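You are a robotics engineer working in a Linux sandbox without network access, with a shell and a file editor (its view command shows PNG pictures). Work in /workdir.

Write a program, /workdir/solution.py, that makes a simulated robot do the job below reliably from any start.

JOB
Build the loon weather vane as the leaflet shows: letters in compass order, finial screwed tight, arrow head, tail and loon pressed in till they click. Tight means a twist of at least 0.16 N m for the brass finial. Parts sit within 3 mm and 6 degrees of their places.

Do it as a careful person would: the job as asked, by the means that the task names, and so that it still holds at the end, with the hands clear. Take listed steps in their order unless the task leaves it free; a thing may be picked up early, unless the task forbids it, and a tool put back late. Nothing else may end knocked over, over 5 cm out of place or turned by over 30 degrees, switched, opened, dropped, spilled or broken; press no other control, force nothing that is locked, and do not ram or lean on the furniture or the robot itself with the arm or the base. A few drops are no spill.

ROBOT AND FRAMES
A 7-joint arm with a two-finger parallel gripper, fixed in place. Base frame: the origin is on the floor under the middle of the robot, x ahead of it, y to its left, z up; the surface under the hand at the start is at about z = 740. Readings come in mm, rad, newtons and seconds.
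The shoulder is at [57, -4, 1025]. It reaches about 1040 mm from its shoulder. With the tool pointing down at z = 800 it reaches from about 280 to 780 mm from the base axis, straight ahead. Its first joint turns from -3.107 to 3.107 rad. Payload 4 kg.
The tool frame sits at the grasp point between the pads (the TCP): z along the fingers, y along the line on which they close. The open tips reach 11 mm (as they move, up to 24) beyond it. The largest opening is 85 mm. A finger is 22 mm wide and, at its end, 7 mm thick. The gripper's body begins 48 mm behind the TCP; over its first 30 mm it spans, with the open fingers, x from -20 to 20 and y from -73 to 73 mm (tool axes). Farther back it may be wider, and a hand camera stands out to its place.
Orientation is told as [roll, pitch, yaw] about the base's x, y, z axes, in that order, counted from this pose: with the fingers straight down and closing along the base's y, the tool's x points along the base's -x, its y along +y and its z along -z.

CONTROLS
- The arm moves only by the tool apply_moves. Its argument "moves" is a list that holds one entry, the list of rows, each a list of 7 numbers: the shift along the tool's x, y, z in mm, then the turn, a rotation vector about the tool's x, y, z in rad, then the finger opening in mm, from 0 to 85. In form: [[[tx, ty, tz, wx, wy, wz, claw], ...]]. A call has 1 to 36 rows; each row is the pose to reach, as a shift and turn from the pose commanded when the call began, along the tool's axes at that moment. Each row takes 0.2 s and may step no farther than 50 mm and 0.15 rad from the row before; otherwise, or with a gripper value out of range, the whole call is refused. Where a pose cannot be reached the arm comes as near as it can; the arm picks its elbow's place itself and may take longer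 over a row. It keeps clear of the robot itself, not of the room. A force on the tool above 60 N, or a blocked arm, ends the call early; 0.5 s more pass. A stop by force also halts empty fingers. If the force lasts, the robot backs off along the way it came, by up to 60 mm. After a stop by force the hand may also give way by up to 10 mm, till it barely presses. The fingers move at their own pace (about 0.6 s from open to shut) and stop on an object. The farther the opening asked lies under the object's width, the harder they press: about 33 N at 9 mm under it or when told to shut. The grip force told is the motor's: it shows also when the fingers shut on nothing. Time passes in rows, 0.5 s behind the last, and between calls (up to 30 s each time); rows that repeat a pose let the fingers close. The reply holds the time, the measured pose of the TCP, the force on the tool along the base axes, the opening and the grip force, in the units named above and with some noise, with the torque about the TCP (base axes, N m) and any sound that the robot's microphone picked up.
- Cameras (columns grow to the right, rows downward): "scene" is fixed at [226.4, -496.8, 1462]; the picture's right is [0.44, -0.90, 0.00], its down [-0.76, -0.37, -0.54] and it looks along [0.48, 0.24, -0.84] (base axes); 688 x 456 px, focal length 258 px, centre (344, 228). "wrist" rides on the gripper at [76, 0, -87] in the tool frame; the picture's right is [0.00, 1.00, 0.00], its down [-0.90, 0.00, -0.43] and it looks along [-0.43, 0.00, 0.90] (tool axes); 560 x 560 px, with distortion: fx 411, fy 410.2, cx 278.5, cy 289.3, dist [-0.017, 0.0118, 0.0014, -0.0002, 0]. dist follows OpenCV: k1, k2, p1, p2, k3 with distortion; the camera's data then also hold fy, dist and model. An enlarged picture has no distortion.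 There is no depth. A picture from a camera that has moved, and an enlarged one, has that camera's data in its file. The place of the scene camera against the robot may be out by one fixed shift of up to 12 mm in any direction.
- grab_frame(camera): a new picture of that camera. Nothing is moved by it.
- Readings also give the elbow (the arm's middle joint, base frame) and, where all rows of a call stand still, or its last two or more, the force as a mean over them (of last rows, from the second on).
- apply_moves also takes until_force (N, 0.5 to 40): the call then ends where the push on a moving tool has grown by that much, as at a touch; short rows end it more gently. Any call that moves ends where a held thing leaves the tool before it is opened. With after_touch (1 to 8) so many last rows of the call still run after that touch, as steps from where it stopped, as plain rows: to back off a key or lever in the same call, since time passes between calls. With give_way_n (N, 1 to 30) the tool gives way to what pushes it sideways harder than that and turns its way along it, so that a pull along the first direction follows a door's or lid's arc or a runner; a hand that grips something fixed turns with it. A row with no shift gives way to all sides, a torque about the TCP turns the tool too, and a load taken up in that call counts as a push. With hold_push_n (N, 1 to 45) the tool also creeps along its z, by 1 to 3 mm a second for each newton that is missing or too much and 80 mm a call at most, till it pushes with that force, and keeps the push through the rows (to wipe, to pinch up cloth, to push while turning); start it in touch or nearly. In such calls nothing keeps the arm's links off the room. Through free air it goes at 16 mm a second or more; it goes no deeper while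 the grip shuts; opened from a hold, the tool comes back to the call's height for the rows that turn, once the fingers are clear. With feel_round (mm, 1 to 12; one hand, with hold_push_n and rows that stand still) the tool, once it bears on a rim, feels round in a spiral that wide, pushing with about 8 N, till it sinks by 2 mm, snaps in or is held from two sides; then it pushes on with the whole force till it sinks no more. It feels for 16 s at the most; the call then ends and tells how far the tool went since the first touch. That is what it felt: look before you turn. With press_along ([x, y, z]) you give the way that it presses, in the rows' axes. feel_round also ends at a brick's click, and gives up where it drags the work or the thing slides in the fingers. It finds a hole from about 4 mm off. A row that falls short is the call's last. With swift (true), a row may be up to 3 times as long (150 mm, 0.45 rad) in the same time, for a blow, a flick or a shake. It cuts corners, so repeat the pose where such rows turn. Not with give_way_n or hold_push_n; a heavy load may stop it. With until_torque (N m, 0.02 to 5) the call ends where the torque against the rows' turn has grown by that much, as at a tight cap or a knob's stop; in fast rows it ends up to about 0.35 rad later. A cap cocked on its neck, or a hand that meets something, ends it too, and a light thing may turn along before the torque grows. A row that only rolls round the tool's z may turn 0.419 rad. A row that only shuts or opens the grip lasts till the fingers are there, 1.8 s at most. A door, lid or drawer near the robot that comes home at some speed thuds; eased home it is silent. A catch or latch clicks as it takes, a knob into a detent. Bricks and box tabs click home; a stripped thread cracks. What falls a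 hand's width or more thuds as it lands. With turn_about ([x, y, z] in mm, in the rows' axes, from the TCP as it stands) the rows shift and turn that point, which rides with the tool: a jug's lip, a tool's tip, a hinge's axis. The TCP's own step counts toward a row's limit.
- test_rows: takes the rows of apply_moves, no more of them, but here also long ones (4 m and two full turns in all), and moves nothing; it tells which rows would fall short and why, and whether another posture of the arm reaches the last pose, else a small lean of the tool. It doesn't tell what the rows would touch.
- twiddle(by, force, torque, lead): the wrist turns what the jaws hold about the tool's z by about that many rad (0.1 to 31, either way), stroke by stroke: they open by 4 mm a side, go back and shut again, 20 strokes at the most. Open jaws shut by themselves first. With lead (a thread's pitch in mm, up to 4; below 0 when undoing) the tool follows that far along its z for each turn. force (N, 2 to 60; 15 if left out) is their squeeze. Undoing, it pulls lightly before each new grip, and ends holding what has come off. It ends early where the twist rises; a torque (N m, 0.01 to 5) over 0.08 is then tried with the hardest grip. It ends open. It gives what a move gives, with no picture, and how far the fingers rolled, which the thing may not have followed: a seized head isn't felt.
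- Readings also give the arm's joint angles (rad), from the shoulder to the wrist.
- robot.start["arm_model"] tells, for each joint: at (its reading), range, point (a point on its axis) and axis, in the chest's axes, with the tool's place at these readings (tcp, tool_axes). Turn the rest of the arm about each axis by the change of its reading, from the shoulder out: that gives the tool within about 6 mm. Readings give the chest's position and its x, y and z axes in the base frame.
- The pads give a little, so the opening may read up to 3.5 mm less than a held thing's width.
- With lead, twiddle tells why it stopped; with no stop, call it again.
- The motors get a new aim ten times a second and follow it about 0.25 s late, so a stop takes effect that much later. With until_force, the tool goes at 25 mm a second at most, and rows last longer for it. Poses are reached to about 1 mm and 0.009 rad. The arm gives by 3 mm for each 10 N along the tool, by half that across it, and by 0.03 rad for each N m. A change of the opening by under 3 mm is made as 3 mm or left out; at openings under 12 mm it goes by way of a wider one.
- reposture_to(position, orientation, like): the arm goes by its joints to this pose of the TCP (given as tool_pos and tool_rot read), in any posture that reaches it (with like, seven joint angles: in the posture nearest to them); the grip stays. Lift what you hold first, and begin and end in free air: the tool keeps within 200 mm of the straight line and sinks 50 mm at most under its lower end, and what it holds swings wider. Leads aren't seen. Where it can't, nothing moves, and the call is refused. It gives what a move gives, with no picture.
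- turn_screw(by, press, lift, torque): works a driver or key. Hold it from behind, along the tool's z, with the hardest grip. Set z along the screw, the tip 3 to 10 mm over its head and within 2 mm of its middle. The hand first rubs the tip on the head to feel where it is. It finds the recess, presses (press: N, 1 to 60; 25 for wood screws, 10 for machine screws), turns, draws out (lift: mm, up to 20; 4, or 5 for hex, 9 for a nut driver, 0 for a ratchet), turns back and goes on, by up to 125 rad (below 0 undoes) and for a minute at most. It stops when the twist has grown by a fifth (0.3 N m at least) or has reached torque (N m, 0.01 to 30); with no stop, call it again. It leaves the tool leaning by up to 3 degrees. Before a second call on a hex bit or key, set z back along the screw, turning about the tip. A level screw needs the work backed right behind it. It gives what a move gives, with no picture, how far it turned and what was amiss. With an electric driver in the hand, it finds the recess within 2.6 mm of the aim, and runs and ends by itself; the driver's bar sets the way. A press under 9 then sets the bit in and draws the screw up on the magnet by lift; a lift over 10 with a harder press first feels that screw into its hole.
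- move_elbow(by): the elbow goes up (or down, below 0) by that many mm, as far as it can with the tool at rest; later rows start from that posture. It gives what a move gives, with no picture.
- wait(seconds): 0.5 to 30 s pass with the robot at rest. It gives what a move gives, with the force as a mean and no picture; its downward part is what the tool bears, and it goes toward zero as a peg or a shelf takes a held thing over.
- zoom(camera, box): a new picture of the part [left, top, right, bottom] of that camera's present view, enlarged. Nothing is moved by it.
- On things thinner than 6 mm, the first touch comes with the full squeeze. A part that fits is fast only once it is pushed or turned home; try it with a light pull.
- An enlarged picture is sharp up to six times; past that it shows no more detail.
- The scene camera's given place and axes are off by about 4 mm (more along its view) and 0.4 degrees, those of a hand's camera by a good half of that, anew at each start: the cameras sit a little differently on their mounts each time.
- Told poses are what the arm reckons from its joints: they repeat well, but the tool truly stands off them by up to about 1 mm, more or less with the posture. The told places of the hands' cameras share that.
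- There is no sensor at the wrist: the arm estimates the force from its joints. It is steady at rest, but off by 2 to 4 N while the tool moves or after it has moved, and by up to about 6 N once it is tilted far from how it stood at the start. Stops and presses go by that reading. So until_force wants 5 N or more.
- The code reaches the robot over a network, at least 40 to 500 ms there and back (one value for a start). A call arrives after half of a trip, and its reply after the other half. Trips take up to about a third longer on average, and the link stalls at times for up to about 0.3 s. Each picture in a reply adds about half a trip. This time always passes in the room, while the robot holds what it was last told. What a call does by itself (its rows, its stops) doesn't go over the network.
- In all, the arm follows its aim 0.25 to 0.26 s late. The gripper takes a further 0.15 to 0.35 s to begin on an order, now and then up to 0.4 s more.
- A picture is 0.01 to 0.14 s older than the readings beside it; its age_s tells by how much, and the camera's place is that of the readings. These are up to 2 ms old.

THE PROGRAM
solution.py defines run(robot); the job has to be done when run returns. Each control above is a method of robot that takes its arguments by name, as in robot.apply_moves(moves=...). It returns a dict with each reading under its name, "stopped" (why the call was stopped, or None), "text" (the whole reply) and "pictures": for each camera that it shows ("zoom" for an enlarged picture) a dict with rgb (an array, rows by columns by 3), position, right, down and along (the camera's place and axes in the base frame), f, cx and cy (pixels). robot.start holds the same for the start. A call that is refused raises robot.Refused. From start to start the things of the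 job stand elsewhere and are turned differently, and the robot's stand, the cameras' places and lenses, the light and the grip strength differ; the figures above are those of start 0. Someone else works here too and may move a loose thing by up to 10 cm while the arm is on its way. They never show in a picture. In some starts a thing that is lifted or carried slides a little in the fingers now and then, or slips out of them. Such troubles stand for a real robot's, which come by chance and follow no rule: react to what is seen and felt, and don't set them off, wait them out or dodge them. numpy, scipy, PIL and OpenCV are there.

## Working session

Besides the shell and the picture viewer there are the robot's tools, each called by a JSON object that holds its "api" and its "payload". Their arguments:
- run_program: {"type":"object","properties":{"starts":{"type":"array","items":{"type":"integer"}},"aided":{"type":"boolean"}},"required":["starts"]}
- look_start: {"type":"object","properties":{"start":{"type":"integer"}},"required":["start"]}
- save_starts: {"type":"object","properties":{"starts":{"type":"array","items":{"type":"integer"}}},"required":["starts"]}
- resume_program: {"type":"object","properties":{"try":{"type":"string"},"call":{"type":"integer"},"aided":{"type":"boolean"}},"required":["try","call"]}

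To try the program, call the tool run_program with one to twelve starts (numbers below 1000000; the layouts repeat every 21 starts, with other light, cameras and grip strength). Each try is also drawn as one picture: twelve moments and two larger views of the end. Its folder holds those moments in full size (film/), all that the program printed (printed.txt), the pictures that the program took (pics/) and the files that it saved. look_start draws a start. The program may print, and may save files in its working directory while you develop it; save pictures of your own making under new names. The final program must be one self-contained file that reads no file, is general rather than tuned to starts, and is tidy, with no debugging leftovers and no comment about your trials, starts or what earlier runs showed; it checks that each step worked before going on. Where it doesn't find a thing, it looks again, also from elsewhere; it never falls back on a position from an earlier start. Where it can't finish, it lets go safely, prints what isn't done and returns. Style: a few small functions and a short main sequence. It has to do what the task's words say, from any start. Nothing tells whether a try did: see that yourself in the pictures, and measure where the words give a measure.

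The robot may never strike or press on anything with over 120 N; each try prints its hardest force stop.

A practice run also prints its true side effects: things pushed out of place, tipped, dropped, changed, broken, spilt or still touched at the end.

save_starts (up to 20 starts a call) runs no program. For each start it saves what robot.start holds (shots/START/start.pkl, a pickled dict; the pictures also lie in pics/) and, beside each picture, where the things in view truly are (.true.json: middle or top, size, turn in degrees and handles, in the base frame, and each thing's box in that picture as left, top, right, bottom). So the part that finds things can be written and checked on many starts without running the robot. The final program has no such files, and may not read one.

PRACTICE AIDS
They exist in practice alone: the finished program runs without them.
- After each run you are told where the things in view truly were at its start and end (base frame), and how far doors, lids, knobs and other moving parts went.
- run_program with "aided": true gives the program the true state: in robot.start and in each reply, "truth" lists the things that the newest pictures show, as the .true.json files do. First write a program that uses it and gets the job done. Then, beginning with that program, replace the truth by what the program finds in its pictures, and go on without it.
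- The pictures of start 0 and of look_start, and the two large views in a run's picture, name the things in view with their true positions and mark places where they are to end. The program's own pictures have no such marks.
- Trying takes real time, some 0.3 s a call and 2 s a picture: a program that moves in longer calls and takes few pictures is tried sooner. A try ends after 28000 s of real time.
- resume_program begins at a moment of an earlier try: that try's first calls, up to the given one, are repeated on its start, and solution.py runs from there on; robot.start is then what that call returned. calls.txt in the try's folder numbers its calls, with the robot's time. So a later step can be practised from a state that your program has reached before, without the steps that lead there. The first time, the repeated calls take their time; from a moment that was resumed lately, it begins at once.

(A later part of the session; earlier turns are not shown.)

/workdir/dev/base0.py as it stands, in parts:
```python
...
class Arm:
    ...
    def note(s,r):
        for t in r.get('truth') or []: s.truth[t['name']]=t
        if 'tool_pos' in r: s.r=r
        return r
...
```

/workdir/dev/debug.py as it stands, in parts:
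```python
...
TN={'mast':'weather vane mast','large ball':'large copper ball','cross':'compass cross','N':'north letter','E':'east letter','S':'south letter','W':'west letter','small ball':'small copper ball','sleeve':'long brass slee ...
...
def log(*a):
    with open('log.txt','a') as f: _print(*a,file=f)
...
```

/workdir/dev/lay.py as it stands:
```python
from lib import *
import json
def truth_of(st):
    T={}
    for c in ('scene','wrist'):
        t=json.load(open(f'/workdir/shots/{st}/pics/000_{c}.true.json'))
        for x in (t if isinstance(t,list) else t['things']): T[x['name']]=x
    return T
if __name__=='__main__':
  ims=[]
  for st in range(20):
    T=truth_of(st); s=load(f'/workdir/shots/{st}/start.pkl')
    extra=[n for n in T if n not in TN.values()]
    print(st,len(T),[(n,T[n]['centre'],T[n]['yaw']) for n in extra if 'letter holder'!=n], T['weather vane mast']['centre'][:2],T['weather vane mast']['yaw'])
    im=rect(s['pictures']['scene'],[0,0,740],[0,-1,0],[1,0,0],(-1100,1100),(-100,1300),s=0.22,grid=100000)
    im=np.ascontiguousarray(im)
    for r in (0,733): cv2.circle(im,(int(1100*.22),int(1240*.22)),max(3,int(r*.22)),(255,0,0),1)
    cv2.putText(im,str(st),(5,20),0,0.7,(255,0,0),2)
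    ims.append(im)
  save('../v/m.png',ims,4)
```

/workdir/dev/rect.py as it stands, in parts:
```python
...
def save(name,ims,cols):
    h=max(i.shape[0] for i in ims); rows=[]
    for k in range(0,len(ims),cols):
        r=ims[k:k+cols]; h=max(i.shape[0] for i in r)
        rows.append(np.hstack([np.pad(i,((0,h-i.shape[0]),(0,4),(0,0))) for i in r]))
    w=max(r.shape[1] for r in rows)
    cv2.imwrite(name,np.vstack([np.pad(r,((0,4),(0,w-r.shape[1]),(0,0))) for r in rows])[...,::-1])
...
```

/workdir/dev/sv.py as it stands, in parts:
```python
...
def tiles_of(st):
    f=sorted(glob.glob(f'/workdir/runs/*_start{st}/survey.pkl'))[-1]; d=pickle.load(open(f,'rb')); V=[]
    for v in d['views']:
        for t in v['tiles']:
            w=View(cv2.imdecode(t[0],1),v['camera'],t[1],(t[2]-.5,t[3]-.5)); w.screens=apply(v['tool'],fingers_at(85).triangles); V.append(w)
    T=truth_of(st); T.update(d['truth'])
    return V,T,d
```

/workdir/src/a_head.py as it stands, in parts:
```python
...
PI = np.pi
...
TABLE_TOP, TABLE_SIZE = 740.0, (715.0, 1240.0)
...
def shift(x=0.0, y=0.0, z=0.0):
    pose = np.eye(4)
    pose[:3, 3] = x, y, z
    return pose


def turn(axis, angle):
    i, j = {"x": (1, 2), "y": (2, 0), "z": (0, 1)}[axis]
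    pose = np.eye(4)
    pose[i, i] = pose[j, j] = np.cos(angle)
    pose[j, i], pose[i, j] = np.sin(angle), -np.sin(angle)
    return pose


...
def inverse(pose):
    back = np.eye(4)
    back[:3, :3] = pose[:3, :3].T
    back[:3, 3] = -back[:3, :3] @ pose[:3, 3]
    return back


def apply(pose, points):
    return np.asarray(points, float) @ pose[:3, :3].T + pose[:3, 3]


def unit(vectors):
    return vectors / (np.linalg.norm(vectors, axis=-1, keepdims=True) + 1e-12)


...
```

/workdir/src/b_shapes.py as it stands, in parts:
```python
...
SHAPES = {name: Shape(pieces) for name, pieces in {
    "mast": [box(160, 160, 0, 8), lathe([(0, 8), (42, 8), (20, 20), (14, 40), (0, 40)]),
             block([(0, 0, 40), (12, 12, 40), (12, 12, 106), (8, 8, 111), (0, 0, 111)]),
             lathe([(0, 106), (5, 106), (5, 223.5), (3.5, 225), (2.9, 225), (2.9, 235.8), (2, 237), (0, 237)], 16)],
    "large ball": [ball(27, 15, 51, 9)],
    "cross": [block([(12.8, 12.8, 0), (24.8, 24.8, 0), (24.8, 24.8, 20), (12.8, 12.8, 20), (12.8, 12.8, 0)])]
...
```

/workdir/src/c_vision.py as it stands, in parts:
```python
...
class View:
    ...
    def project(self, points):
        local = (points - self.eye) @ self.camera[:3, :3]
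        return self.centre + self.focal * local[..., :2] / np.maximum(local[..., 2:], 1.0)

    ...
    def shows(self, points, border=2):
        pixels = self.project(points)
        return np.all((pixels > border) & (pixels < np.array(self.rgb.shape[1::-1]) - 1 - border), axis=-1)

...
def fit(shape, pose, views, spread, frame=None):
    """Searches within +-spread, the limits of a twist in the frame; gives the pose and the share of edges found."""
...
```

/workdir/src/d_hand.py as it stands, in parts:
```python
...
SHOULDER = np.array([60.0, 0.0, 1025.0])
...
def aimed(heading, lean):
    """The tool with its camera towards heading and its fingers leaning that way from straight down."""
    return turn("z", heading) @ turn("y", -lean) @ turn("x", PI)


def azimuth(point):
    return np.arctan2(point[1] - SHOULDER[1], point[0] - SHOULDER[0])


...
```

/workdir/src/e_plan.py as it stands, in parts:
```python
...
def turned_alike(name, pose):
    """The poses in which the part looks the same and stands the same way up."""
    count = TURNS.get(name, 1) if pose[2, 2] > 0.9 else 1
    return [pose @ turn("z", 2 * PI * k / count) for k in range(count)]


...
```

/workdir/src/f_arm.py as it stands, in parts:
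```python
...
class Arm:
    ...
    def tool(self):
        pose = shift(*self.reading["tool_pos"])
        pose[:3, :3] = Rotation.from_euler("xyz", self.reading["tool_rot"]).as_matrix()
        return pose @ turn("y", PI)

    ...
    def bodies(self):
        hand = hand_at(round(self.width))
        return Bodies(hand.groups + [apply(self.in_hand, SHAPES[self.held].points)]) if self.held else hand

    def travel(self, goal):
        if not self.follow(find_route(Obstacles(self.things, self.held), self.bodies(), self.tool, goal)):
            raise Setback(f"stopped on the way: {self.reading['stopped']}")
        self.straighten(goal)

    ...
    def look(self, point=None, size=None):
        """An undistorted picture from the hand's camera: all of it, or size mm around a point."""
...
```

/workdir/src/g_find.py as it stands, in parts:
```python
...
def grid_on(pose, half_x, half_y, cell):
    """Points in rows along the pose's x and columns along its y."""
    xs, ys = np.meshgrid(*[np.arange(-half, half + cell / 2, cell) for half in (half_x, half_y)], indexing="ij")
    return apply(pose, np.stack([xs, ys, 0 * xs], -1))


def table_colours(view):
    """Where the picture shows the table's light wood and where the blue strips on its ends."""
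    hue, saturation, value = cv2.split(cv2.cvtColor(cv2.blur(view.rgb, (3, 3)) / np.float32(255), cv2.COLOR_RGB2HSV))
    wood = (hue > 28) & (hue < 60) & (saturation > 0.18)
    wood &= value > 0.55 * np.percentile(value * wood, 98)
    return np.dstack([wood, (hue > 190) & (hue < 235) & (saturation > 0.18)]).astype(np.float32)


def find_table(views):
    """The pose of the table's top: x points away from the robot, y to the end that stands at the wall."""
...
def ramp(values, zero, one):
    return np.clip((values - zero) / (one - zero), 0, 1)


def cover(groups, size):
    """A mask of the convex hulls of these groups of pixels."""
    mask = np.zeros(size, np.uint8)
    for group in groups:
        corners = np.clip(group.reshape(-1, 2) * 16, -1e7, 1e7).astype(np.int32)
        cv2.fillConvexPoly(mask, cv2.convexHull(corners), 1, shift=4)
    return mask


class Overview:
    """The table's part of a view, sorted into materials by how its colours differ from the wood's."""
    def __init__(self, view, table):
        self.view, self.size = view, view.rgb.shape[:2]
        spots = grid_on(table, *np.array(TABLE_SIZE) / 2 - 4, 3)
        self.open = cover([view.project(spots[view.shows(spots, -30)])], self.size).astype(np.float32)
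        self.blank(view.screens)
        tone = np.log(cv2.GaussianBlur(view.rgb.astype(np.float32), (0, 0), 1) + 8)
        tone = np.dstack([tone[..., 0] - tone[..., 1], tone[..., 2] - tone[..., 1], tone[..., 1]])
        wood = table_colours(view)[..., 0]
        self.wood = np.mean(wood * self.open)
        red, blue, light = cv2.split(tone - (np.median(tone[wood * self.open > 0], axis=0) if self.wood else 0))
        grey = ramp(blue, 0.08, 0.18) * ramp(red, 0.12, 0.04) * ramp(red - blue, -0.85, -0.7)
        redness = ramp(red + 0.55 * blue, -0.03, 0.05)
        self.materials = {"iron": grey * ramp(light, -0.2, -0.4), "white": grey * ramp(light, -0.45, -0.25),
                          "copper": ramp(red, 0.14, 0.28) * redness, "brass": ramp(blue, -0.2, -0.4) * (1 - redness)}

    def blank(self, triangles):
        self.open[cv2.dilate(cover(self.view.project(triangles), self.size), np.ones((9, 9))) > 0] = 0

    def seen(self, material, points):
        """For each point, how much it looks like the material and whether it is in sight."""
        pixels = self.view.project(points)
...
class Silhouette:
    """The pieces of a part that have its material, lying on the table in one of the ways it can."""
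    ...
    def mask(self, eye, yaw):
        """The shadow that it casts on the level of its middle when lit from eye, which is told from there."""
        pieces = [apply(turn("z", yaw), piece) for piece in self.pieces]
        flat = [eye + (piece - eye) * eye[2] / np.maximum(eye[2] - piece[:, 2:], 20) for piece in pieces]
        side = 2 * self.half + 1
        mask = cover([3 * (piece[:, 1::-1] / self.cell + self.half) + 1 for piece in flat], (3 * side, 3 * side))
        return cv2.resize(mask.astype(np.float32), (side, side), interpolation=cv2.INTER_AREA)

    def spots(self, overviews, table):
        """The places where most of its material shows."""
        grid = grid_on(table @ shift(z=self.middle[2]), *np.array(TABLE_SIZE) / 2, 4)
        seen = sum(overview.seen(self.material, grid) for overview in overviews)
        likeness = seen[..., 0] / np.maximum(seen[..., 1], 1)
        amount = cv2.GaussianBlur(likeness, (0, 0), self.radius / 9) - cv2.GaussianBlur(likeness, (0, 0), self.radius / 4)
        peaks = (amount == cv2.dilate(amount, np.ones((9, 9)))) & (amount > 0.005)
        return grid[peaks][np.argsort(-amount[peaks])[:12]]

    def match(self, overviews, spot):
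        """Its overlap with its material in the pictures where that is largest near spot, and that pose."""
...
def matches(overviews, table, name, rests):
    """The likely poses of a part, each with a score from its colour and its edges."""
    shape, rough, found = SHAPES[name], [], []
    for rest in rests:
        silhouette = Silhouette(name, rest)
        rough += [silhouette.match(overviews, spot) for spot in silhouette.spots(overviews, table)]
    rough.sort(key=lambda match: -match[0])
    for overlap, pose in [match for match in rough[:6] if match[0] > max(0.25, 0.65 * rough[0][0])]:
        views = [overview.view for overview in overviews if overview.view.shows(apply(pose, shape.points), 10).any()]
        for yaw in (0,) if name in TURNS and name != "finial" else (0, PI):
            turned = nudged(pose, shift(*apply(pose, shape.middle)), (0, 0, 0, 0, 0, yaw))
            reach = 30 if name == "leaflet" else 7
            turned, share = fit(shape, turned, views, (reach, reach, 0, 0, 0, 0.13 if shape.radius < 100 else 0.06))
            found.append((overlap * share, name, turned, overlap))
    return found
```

View /workdir/v/m.png

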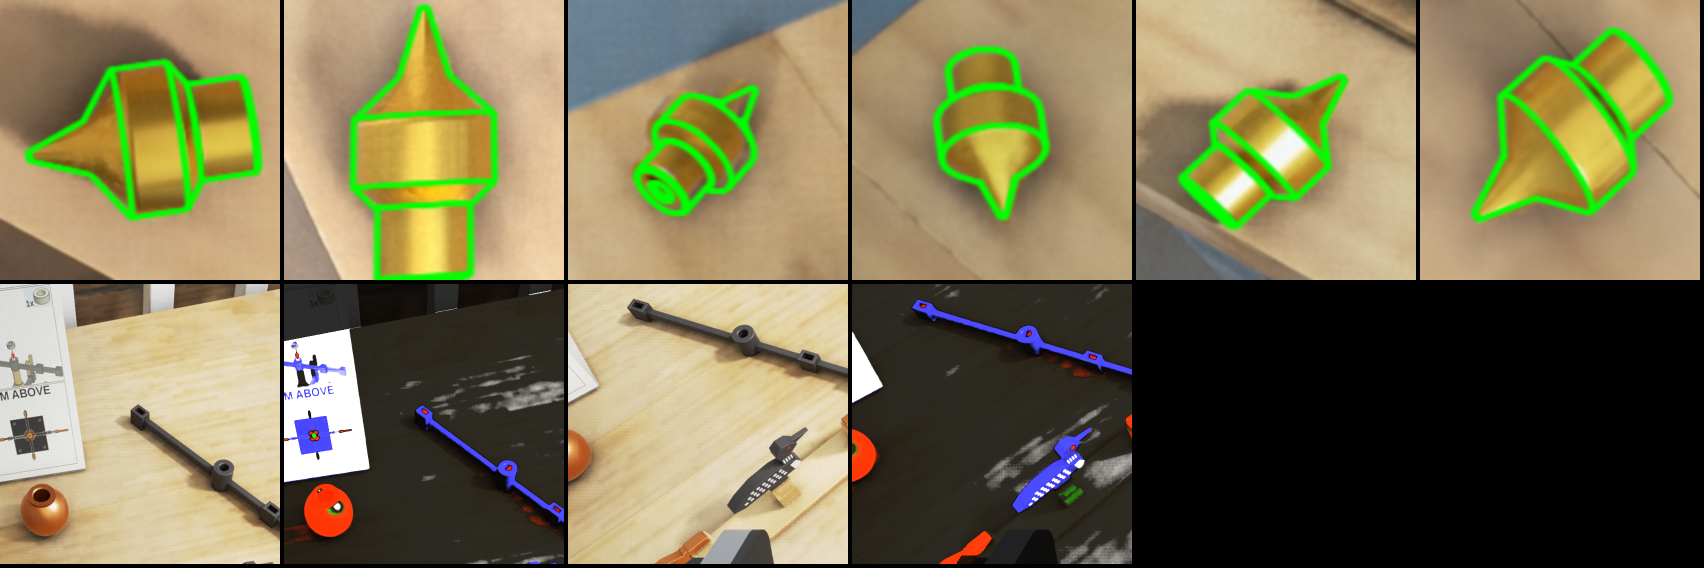

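```bash
cd /workdir/dev; cat > s3.py <<'E'
from sv import *
V,T,d=tiles_of(7); table=find_table(V); g=grid_on(table,340,600,20)
O=[Overview(v,table) for v in V if v.shows(g).sum()>5]; print([round(float(o.wood/max(o.open.mean(),1e-3)),2) for o in O]); O=[o for o in O if o.wood>0.03]
for n in ('leaflet','mast'):
    P=max(matches(O,table,n,[np.eye(4)]),key=lambda m:m[0])[2]
    for o in O: o.blank(apply(P,SHAPES[n].triangles))
for n in ('shaft','ring'):
    S=Silhouette(n,np.eye(4)); print(n,T[TN[n]]['centre'],[(p[:2].round(),round(S.match(O,p)[0],2)) for p in S.spots(O,table)])
J=[]
for o in O[-14:]+O[:14]:
    m=o.materials;v=o.view
    if v.shows(np.array(T[TN['ring']]['centre']),-300):
        im=m['iron'][...,None]*[60,60,255]+m['white'][...,None]*[255,255,255]+m['copper'][...,None]*[255,40,0]+m['brass'][...,None]*[0,255,0]
        J+=[v.rgb,np.clip(im*o.open[...,None]+v.rgb*.2,0,255).astype(np.uint8)]
save('../v/m.png',[cv2.resize(j,(280,280)) for j in J],6)
E
python s3.py
```

```text
[0.37, 0.86, 0.12, 0.85, 0.78, 0.97, 0.83, 0.61, 0.74, 0.27, 0.89, 0.84, 0.79, 0.96, 0.64, 0.32, 0.74, 0.56, 0.71, 0.81, 0.51, 0.99, 0.93, 0.84, 0.41, 0.83, 0.55, 0.28, 0.84, 0.72]
shaft [804.0, 309.0, 754.0] [(array([253., 814.]), np.float64(0.5)), (array([-41., 808.]), np.float64(0.4)), (array([683., 242.]), np.float64(0.27)), (array([129., 978.]), np.float64(0.45)), (array([1229.,  324.]), np.float64(0.12)), (array([542.,  -1.]), np.float64(0.2))]
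ring [695.0, 48.0, 744.0] [(array([ 715., -106.]), np.float64(0.5)), (array([ 347., 1178.]), np.float64(0.59)), (array([ 245., 1077.]), np.float64(0.58)), (array([1204.,  321.]), np.float64(0.57)), (array([ 276., 1108.]), np.float64(0.55)), (array([1173.,  347.]), np.float64(0.56)), (array([ 214., 1045.]), np.float64(0.48)), (array([774., -97.]), np.float64(0.52)), (array([ 299., 1130.]), np.float64(0.46)), (array([969.,  87.]), np.float64(0.55)), (array([-92., 633.]), np.float64(0.44)), (array([689.,  44.]), np.float64(0.45))]
```

View /workdir/v/m.png

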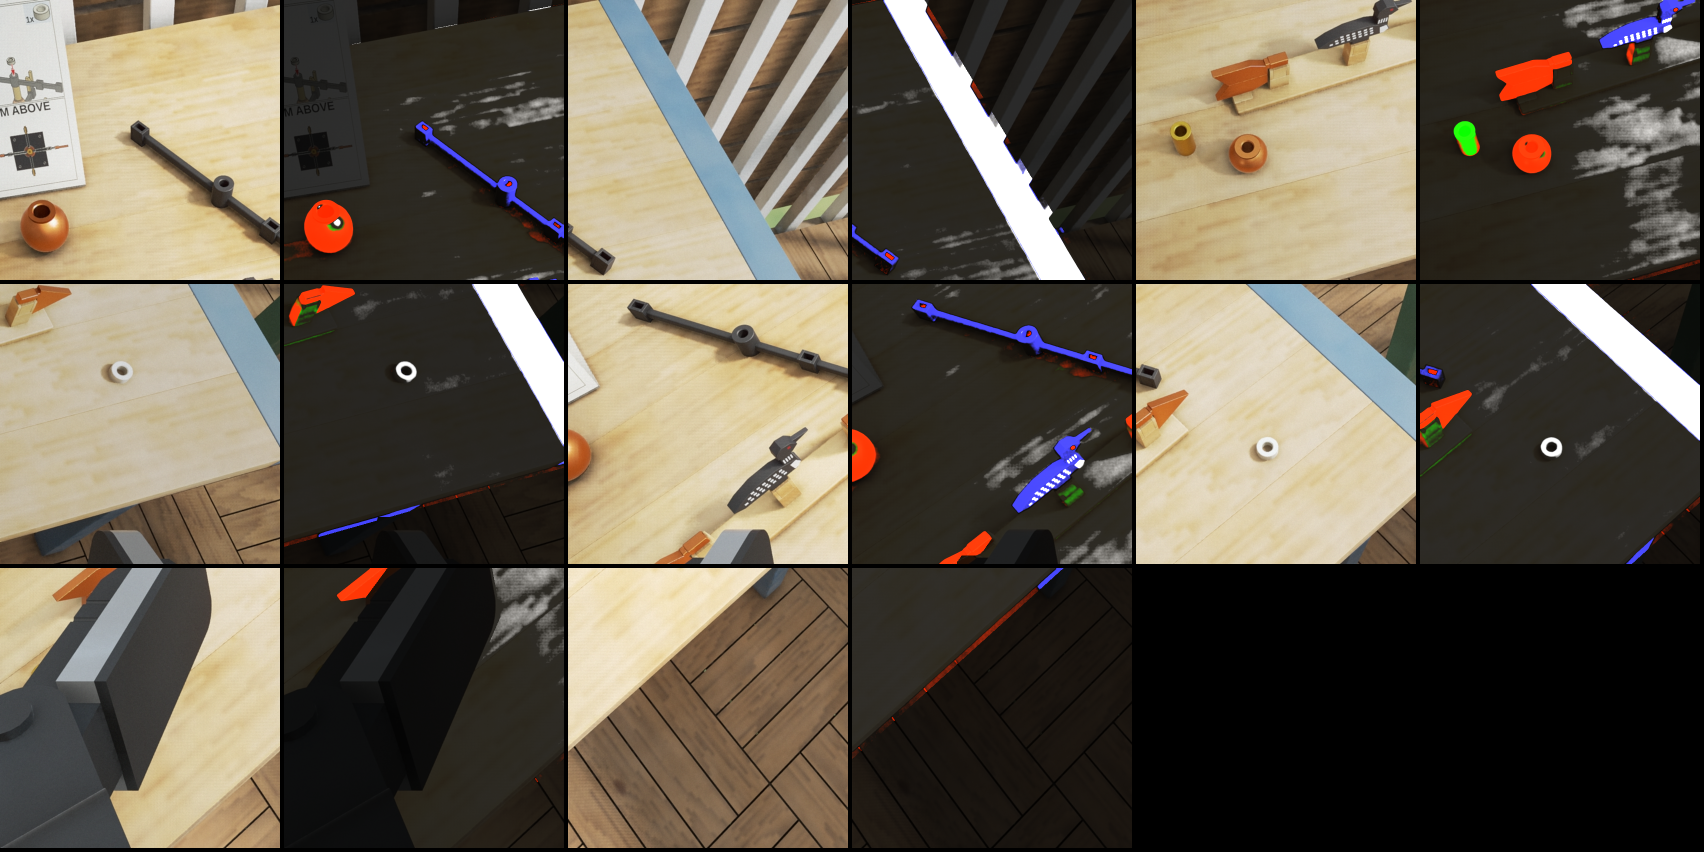

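```bash
cd /workdir; python - <<'E'
s=open('src/g_find.py').read()
a=s.index("        self.view, self.size = view"); b=s.index("    def blank(")
s=s[:a]+'''        self.view, self.size = view, view.rgb.shape[:2]
        self.open, between_strips = self.area(table, 4), self.area(table, 70)
        self.blank(view.screens)
        tone = np.log(cv2.GaussianBlur(view.rgb.astype(np.float32), (0, 0), 1) + 8)
        tone = np.dstack([tone[..., 0] - tone[..., 1], tone[..., 2] - tone[..., 1], tone[..., 1]])
        wood, strips = cv2.split(table_colours(view))
        self.wood = np.mean(wood * self.open)
        red, blue, light = cv2.split(tone - (np.median(tone[wood * self.open > 0], axis=0) if self.wood else 0))
        grey = ramp(blue, 0.08, 0.18) * ramp(red, 0.12, 0.04)
        grey *= np.maximum(between_strips, 1 - cv2.dilate(strips, np.ones((7, 7))))
        redness = ramp(red + 0.55 * blue, -0.03, 0.05)
        self.materials = {"iron": grey * ramp(light, -0.2, -0.4), "white": grey * ramp(light, -0.45, -0.25),
                          "copper": ramp(red, 0.14, 0.28) * redness, "brass": ramp(blue, -0.2, -0.4) * (1 - redness)}

    def area(self, table, end_margin):
        spots = grid_on(table, TABLE_SIZE[0] / 2 - 4, TABLE_SIZE[1] / 2 - end_margin, 4)
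        return cover([self.view.project(spots[self.view.shows(spots, -30)])], self.size).astype(np.float32)

'''+s[b:]
s=s.replace('''    for group in groups:
        corners''','''    for group in filter(len, groups):
        corners''')
s=s.replace('''        amount = cv2.GaussianBlur(likeness, (0, 0), self.radius / 9) - cv2.GaussianBlur(likeness, (0, 0), self.radius / 4)
''','''        blur = 0.1 * self.cell * np.sqrt(self.mask(np.array([0, 300, 600]), 0).sum())
        amount = cv2.GaussianBlur(likeness, (0, 0), blur) - cv2.GaussianBlur(likeness, (0, 0), 2.2 * blur)
''')
s+='''def lying(name, tilt):
    """The part tilted like this and resting on the table."""
    return shift(z=-apply(tilt, SHAPES[name].corners)[:, 2].min()) @ tilt


def rests(name, fallen):
    """The ways in which a thing is laid out, and those in which it may lie after a fall."""
    on_side = [lying(name, turn("x", way * PI / 2)) for way in (1, -1)]
    if name in STANDS:
        return [shift(z=-SHAPES[STANDS[name]].corners[:, 2].min())] + on_side * fallen
    if name == "finial":
        return on_side[:1] + [np.eye(4)] * fallen
    return [np.eye(4)] + on_side[:{"ring": 0, "cross": 0, "shaft": 2}.get(name, 1)] * fallen


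def best_of(found):
    """The best poses such that no two things share a name or a place."""
    poses = {}
    for _, name, pose in sorted(found, key=lambda match: -match[0]):
        if name not in poses and all(np.linalg.norm(middle_of(name, pose) - middle_of(*other)) > 24
                                     for other in poses.items()):
            poses[name] = pose
    return poses


def lookout(point):
    """A pose high up from which the hand's camera looks out at this point of the table."""
    reach = np.linalg.norm((point - SHOULDER)[:2])
    radius = np.clip(reach - 200, 380, 520)
    lean = CAMERA_TILT + np.arctan2(reach - radius + 15, 560)
    return shift(*SHOULDER[:2], TABLE_TOP + 450) @ turn("z", azimuth(point)) @ shift(radius) @ aimed(0, lean)


def scan_table(arm, offset):
    """Enlarged pictures of the whole table from four lookouts along it."""
    table, views = arm.things["table"], []
    places = [apply(table, (offset - 110, y + offset, 0)) for y in (-450, -150, 150, 450)]
    for place in places if apply(inverse(table), arm.tool[:3, 3])[1] < 0 else places[::-1]:
        arm.travel(lookout(place))
        whole = arm.expected_view(arm.tool)
        pixels = whole.project(grid_on(table, *np.array(TABLE_SIZE) / 2 + 40, 20))
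        for corner in itertools.product(range(3), repeat=2):
            tile = len(whole.rgb) / 3 * np.r_[corner, np.add(corner, 1)]
            if np.all((pixels > tile[:2]) & (pixels < tile[2:]), axis=-1).sum() > 20:
                views.append(arm.zoom(tile))
                views[-1].screens = arm.bodies(fingers_at).placed(arm.tool)
    return views


def read_letters(arm, names):
    """Tells the letters in their stand apart from a slanting view, since from above they look alike."""
    found = []
    for pose in [arm.things[name] for name in names]:
        middle = apply(pose, (0, 0, 25))
        if not arm.faces(middle, pose[:3, 1]):
            centre = np.mean([middle_of(name, arm.things[name]) for name in names], axis=0)
            near = centre if np.linalg.norm(centre - middle) < 110 and not found else middle
            arm.travel(viewpoint(arm, near, 300, lambda view: abs(unit(view.eye - middle) @ pose[:3, 1])))
        view = arm.look(middle, 85)
        view.screens = np.concatenate([arm.bodies(fingers_at).placed(arm.tool), apply(pose, SHAPES["letter stand"].triangles)])
        for name, yaw in itertools.product(names, (0, PI)):
            turned, share = fit(SHAPES[name], pose @ turn("z", yaw), [view], (5, 5, 0, 0, 0, 0.1))
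            found.append((share, name, turned))
    poses = best_of(found)
    if "W" in poses and poses["W"][:3, 0] @ arm.things["table"][:3, 1] > 0:
        poses["W"] = poses["W"] @ turn("z", PI)
    return poses


def survey(arm, fallen=(), offset=0.0):
    """Finds the table, the leaflet, the mast and all loose parts anew."""
    views = scan_table(arm, offset)
    table = arm.things["table"] = find_table(views)
    overviews = [overview for overview in (Overview(view, table) for view in views) if overview.wood > 0.03]
    for name in ("leaflet", "mast"):
        for pose in best_of(matches(overviews, table, name, [np.eye(4)])).values():
            arm.note(name, min(turned_alike(name, pose), key=lambda pose: angle_between(pose, arm.things.get(name, pose))))
        for known, overview in itertools.product([name] + arm.built * (name == "mast"), overviews):
            if known in arm.things:
                overview.blank(apply(arm.things[known], SHAPES[known].triangles))
    loose = [name for name in ORDER if name not in arm.built and name != arm.held]
    poses = best_of([match for name in loose for match in matches(overviews, table, name, rests(name, name in fallen))])
    for name in loose:
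        arm.forget(name)
    arm.lay_out(poses)
    standing = [name for name in "NESW" if name in poses and poses[name][2, 2] > 0.9]
    if standing:
        arm.lay_out(read_letters(arm, standing))


'''
s=s.replace("found.append((overlap * share, name, turned, overlap))","found += [(overlap * share, name, turned)] * (overlap * share > 0.12)")
open('src/g_find.py','w').write(s)
E
```

```text
(no output)
```

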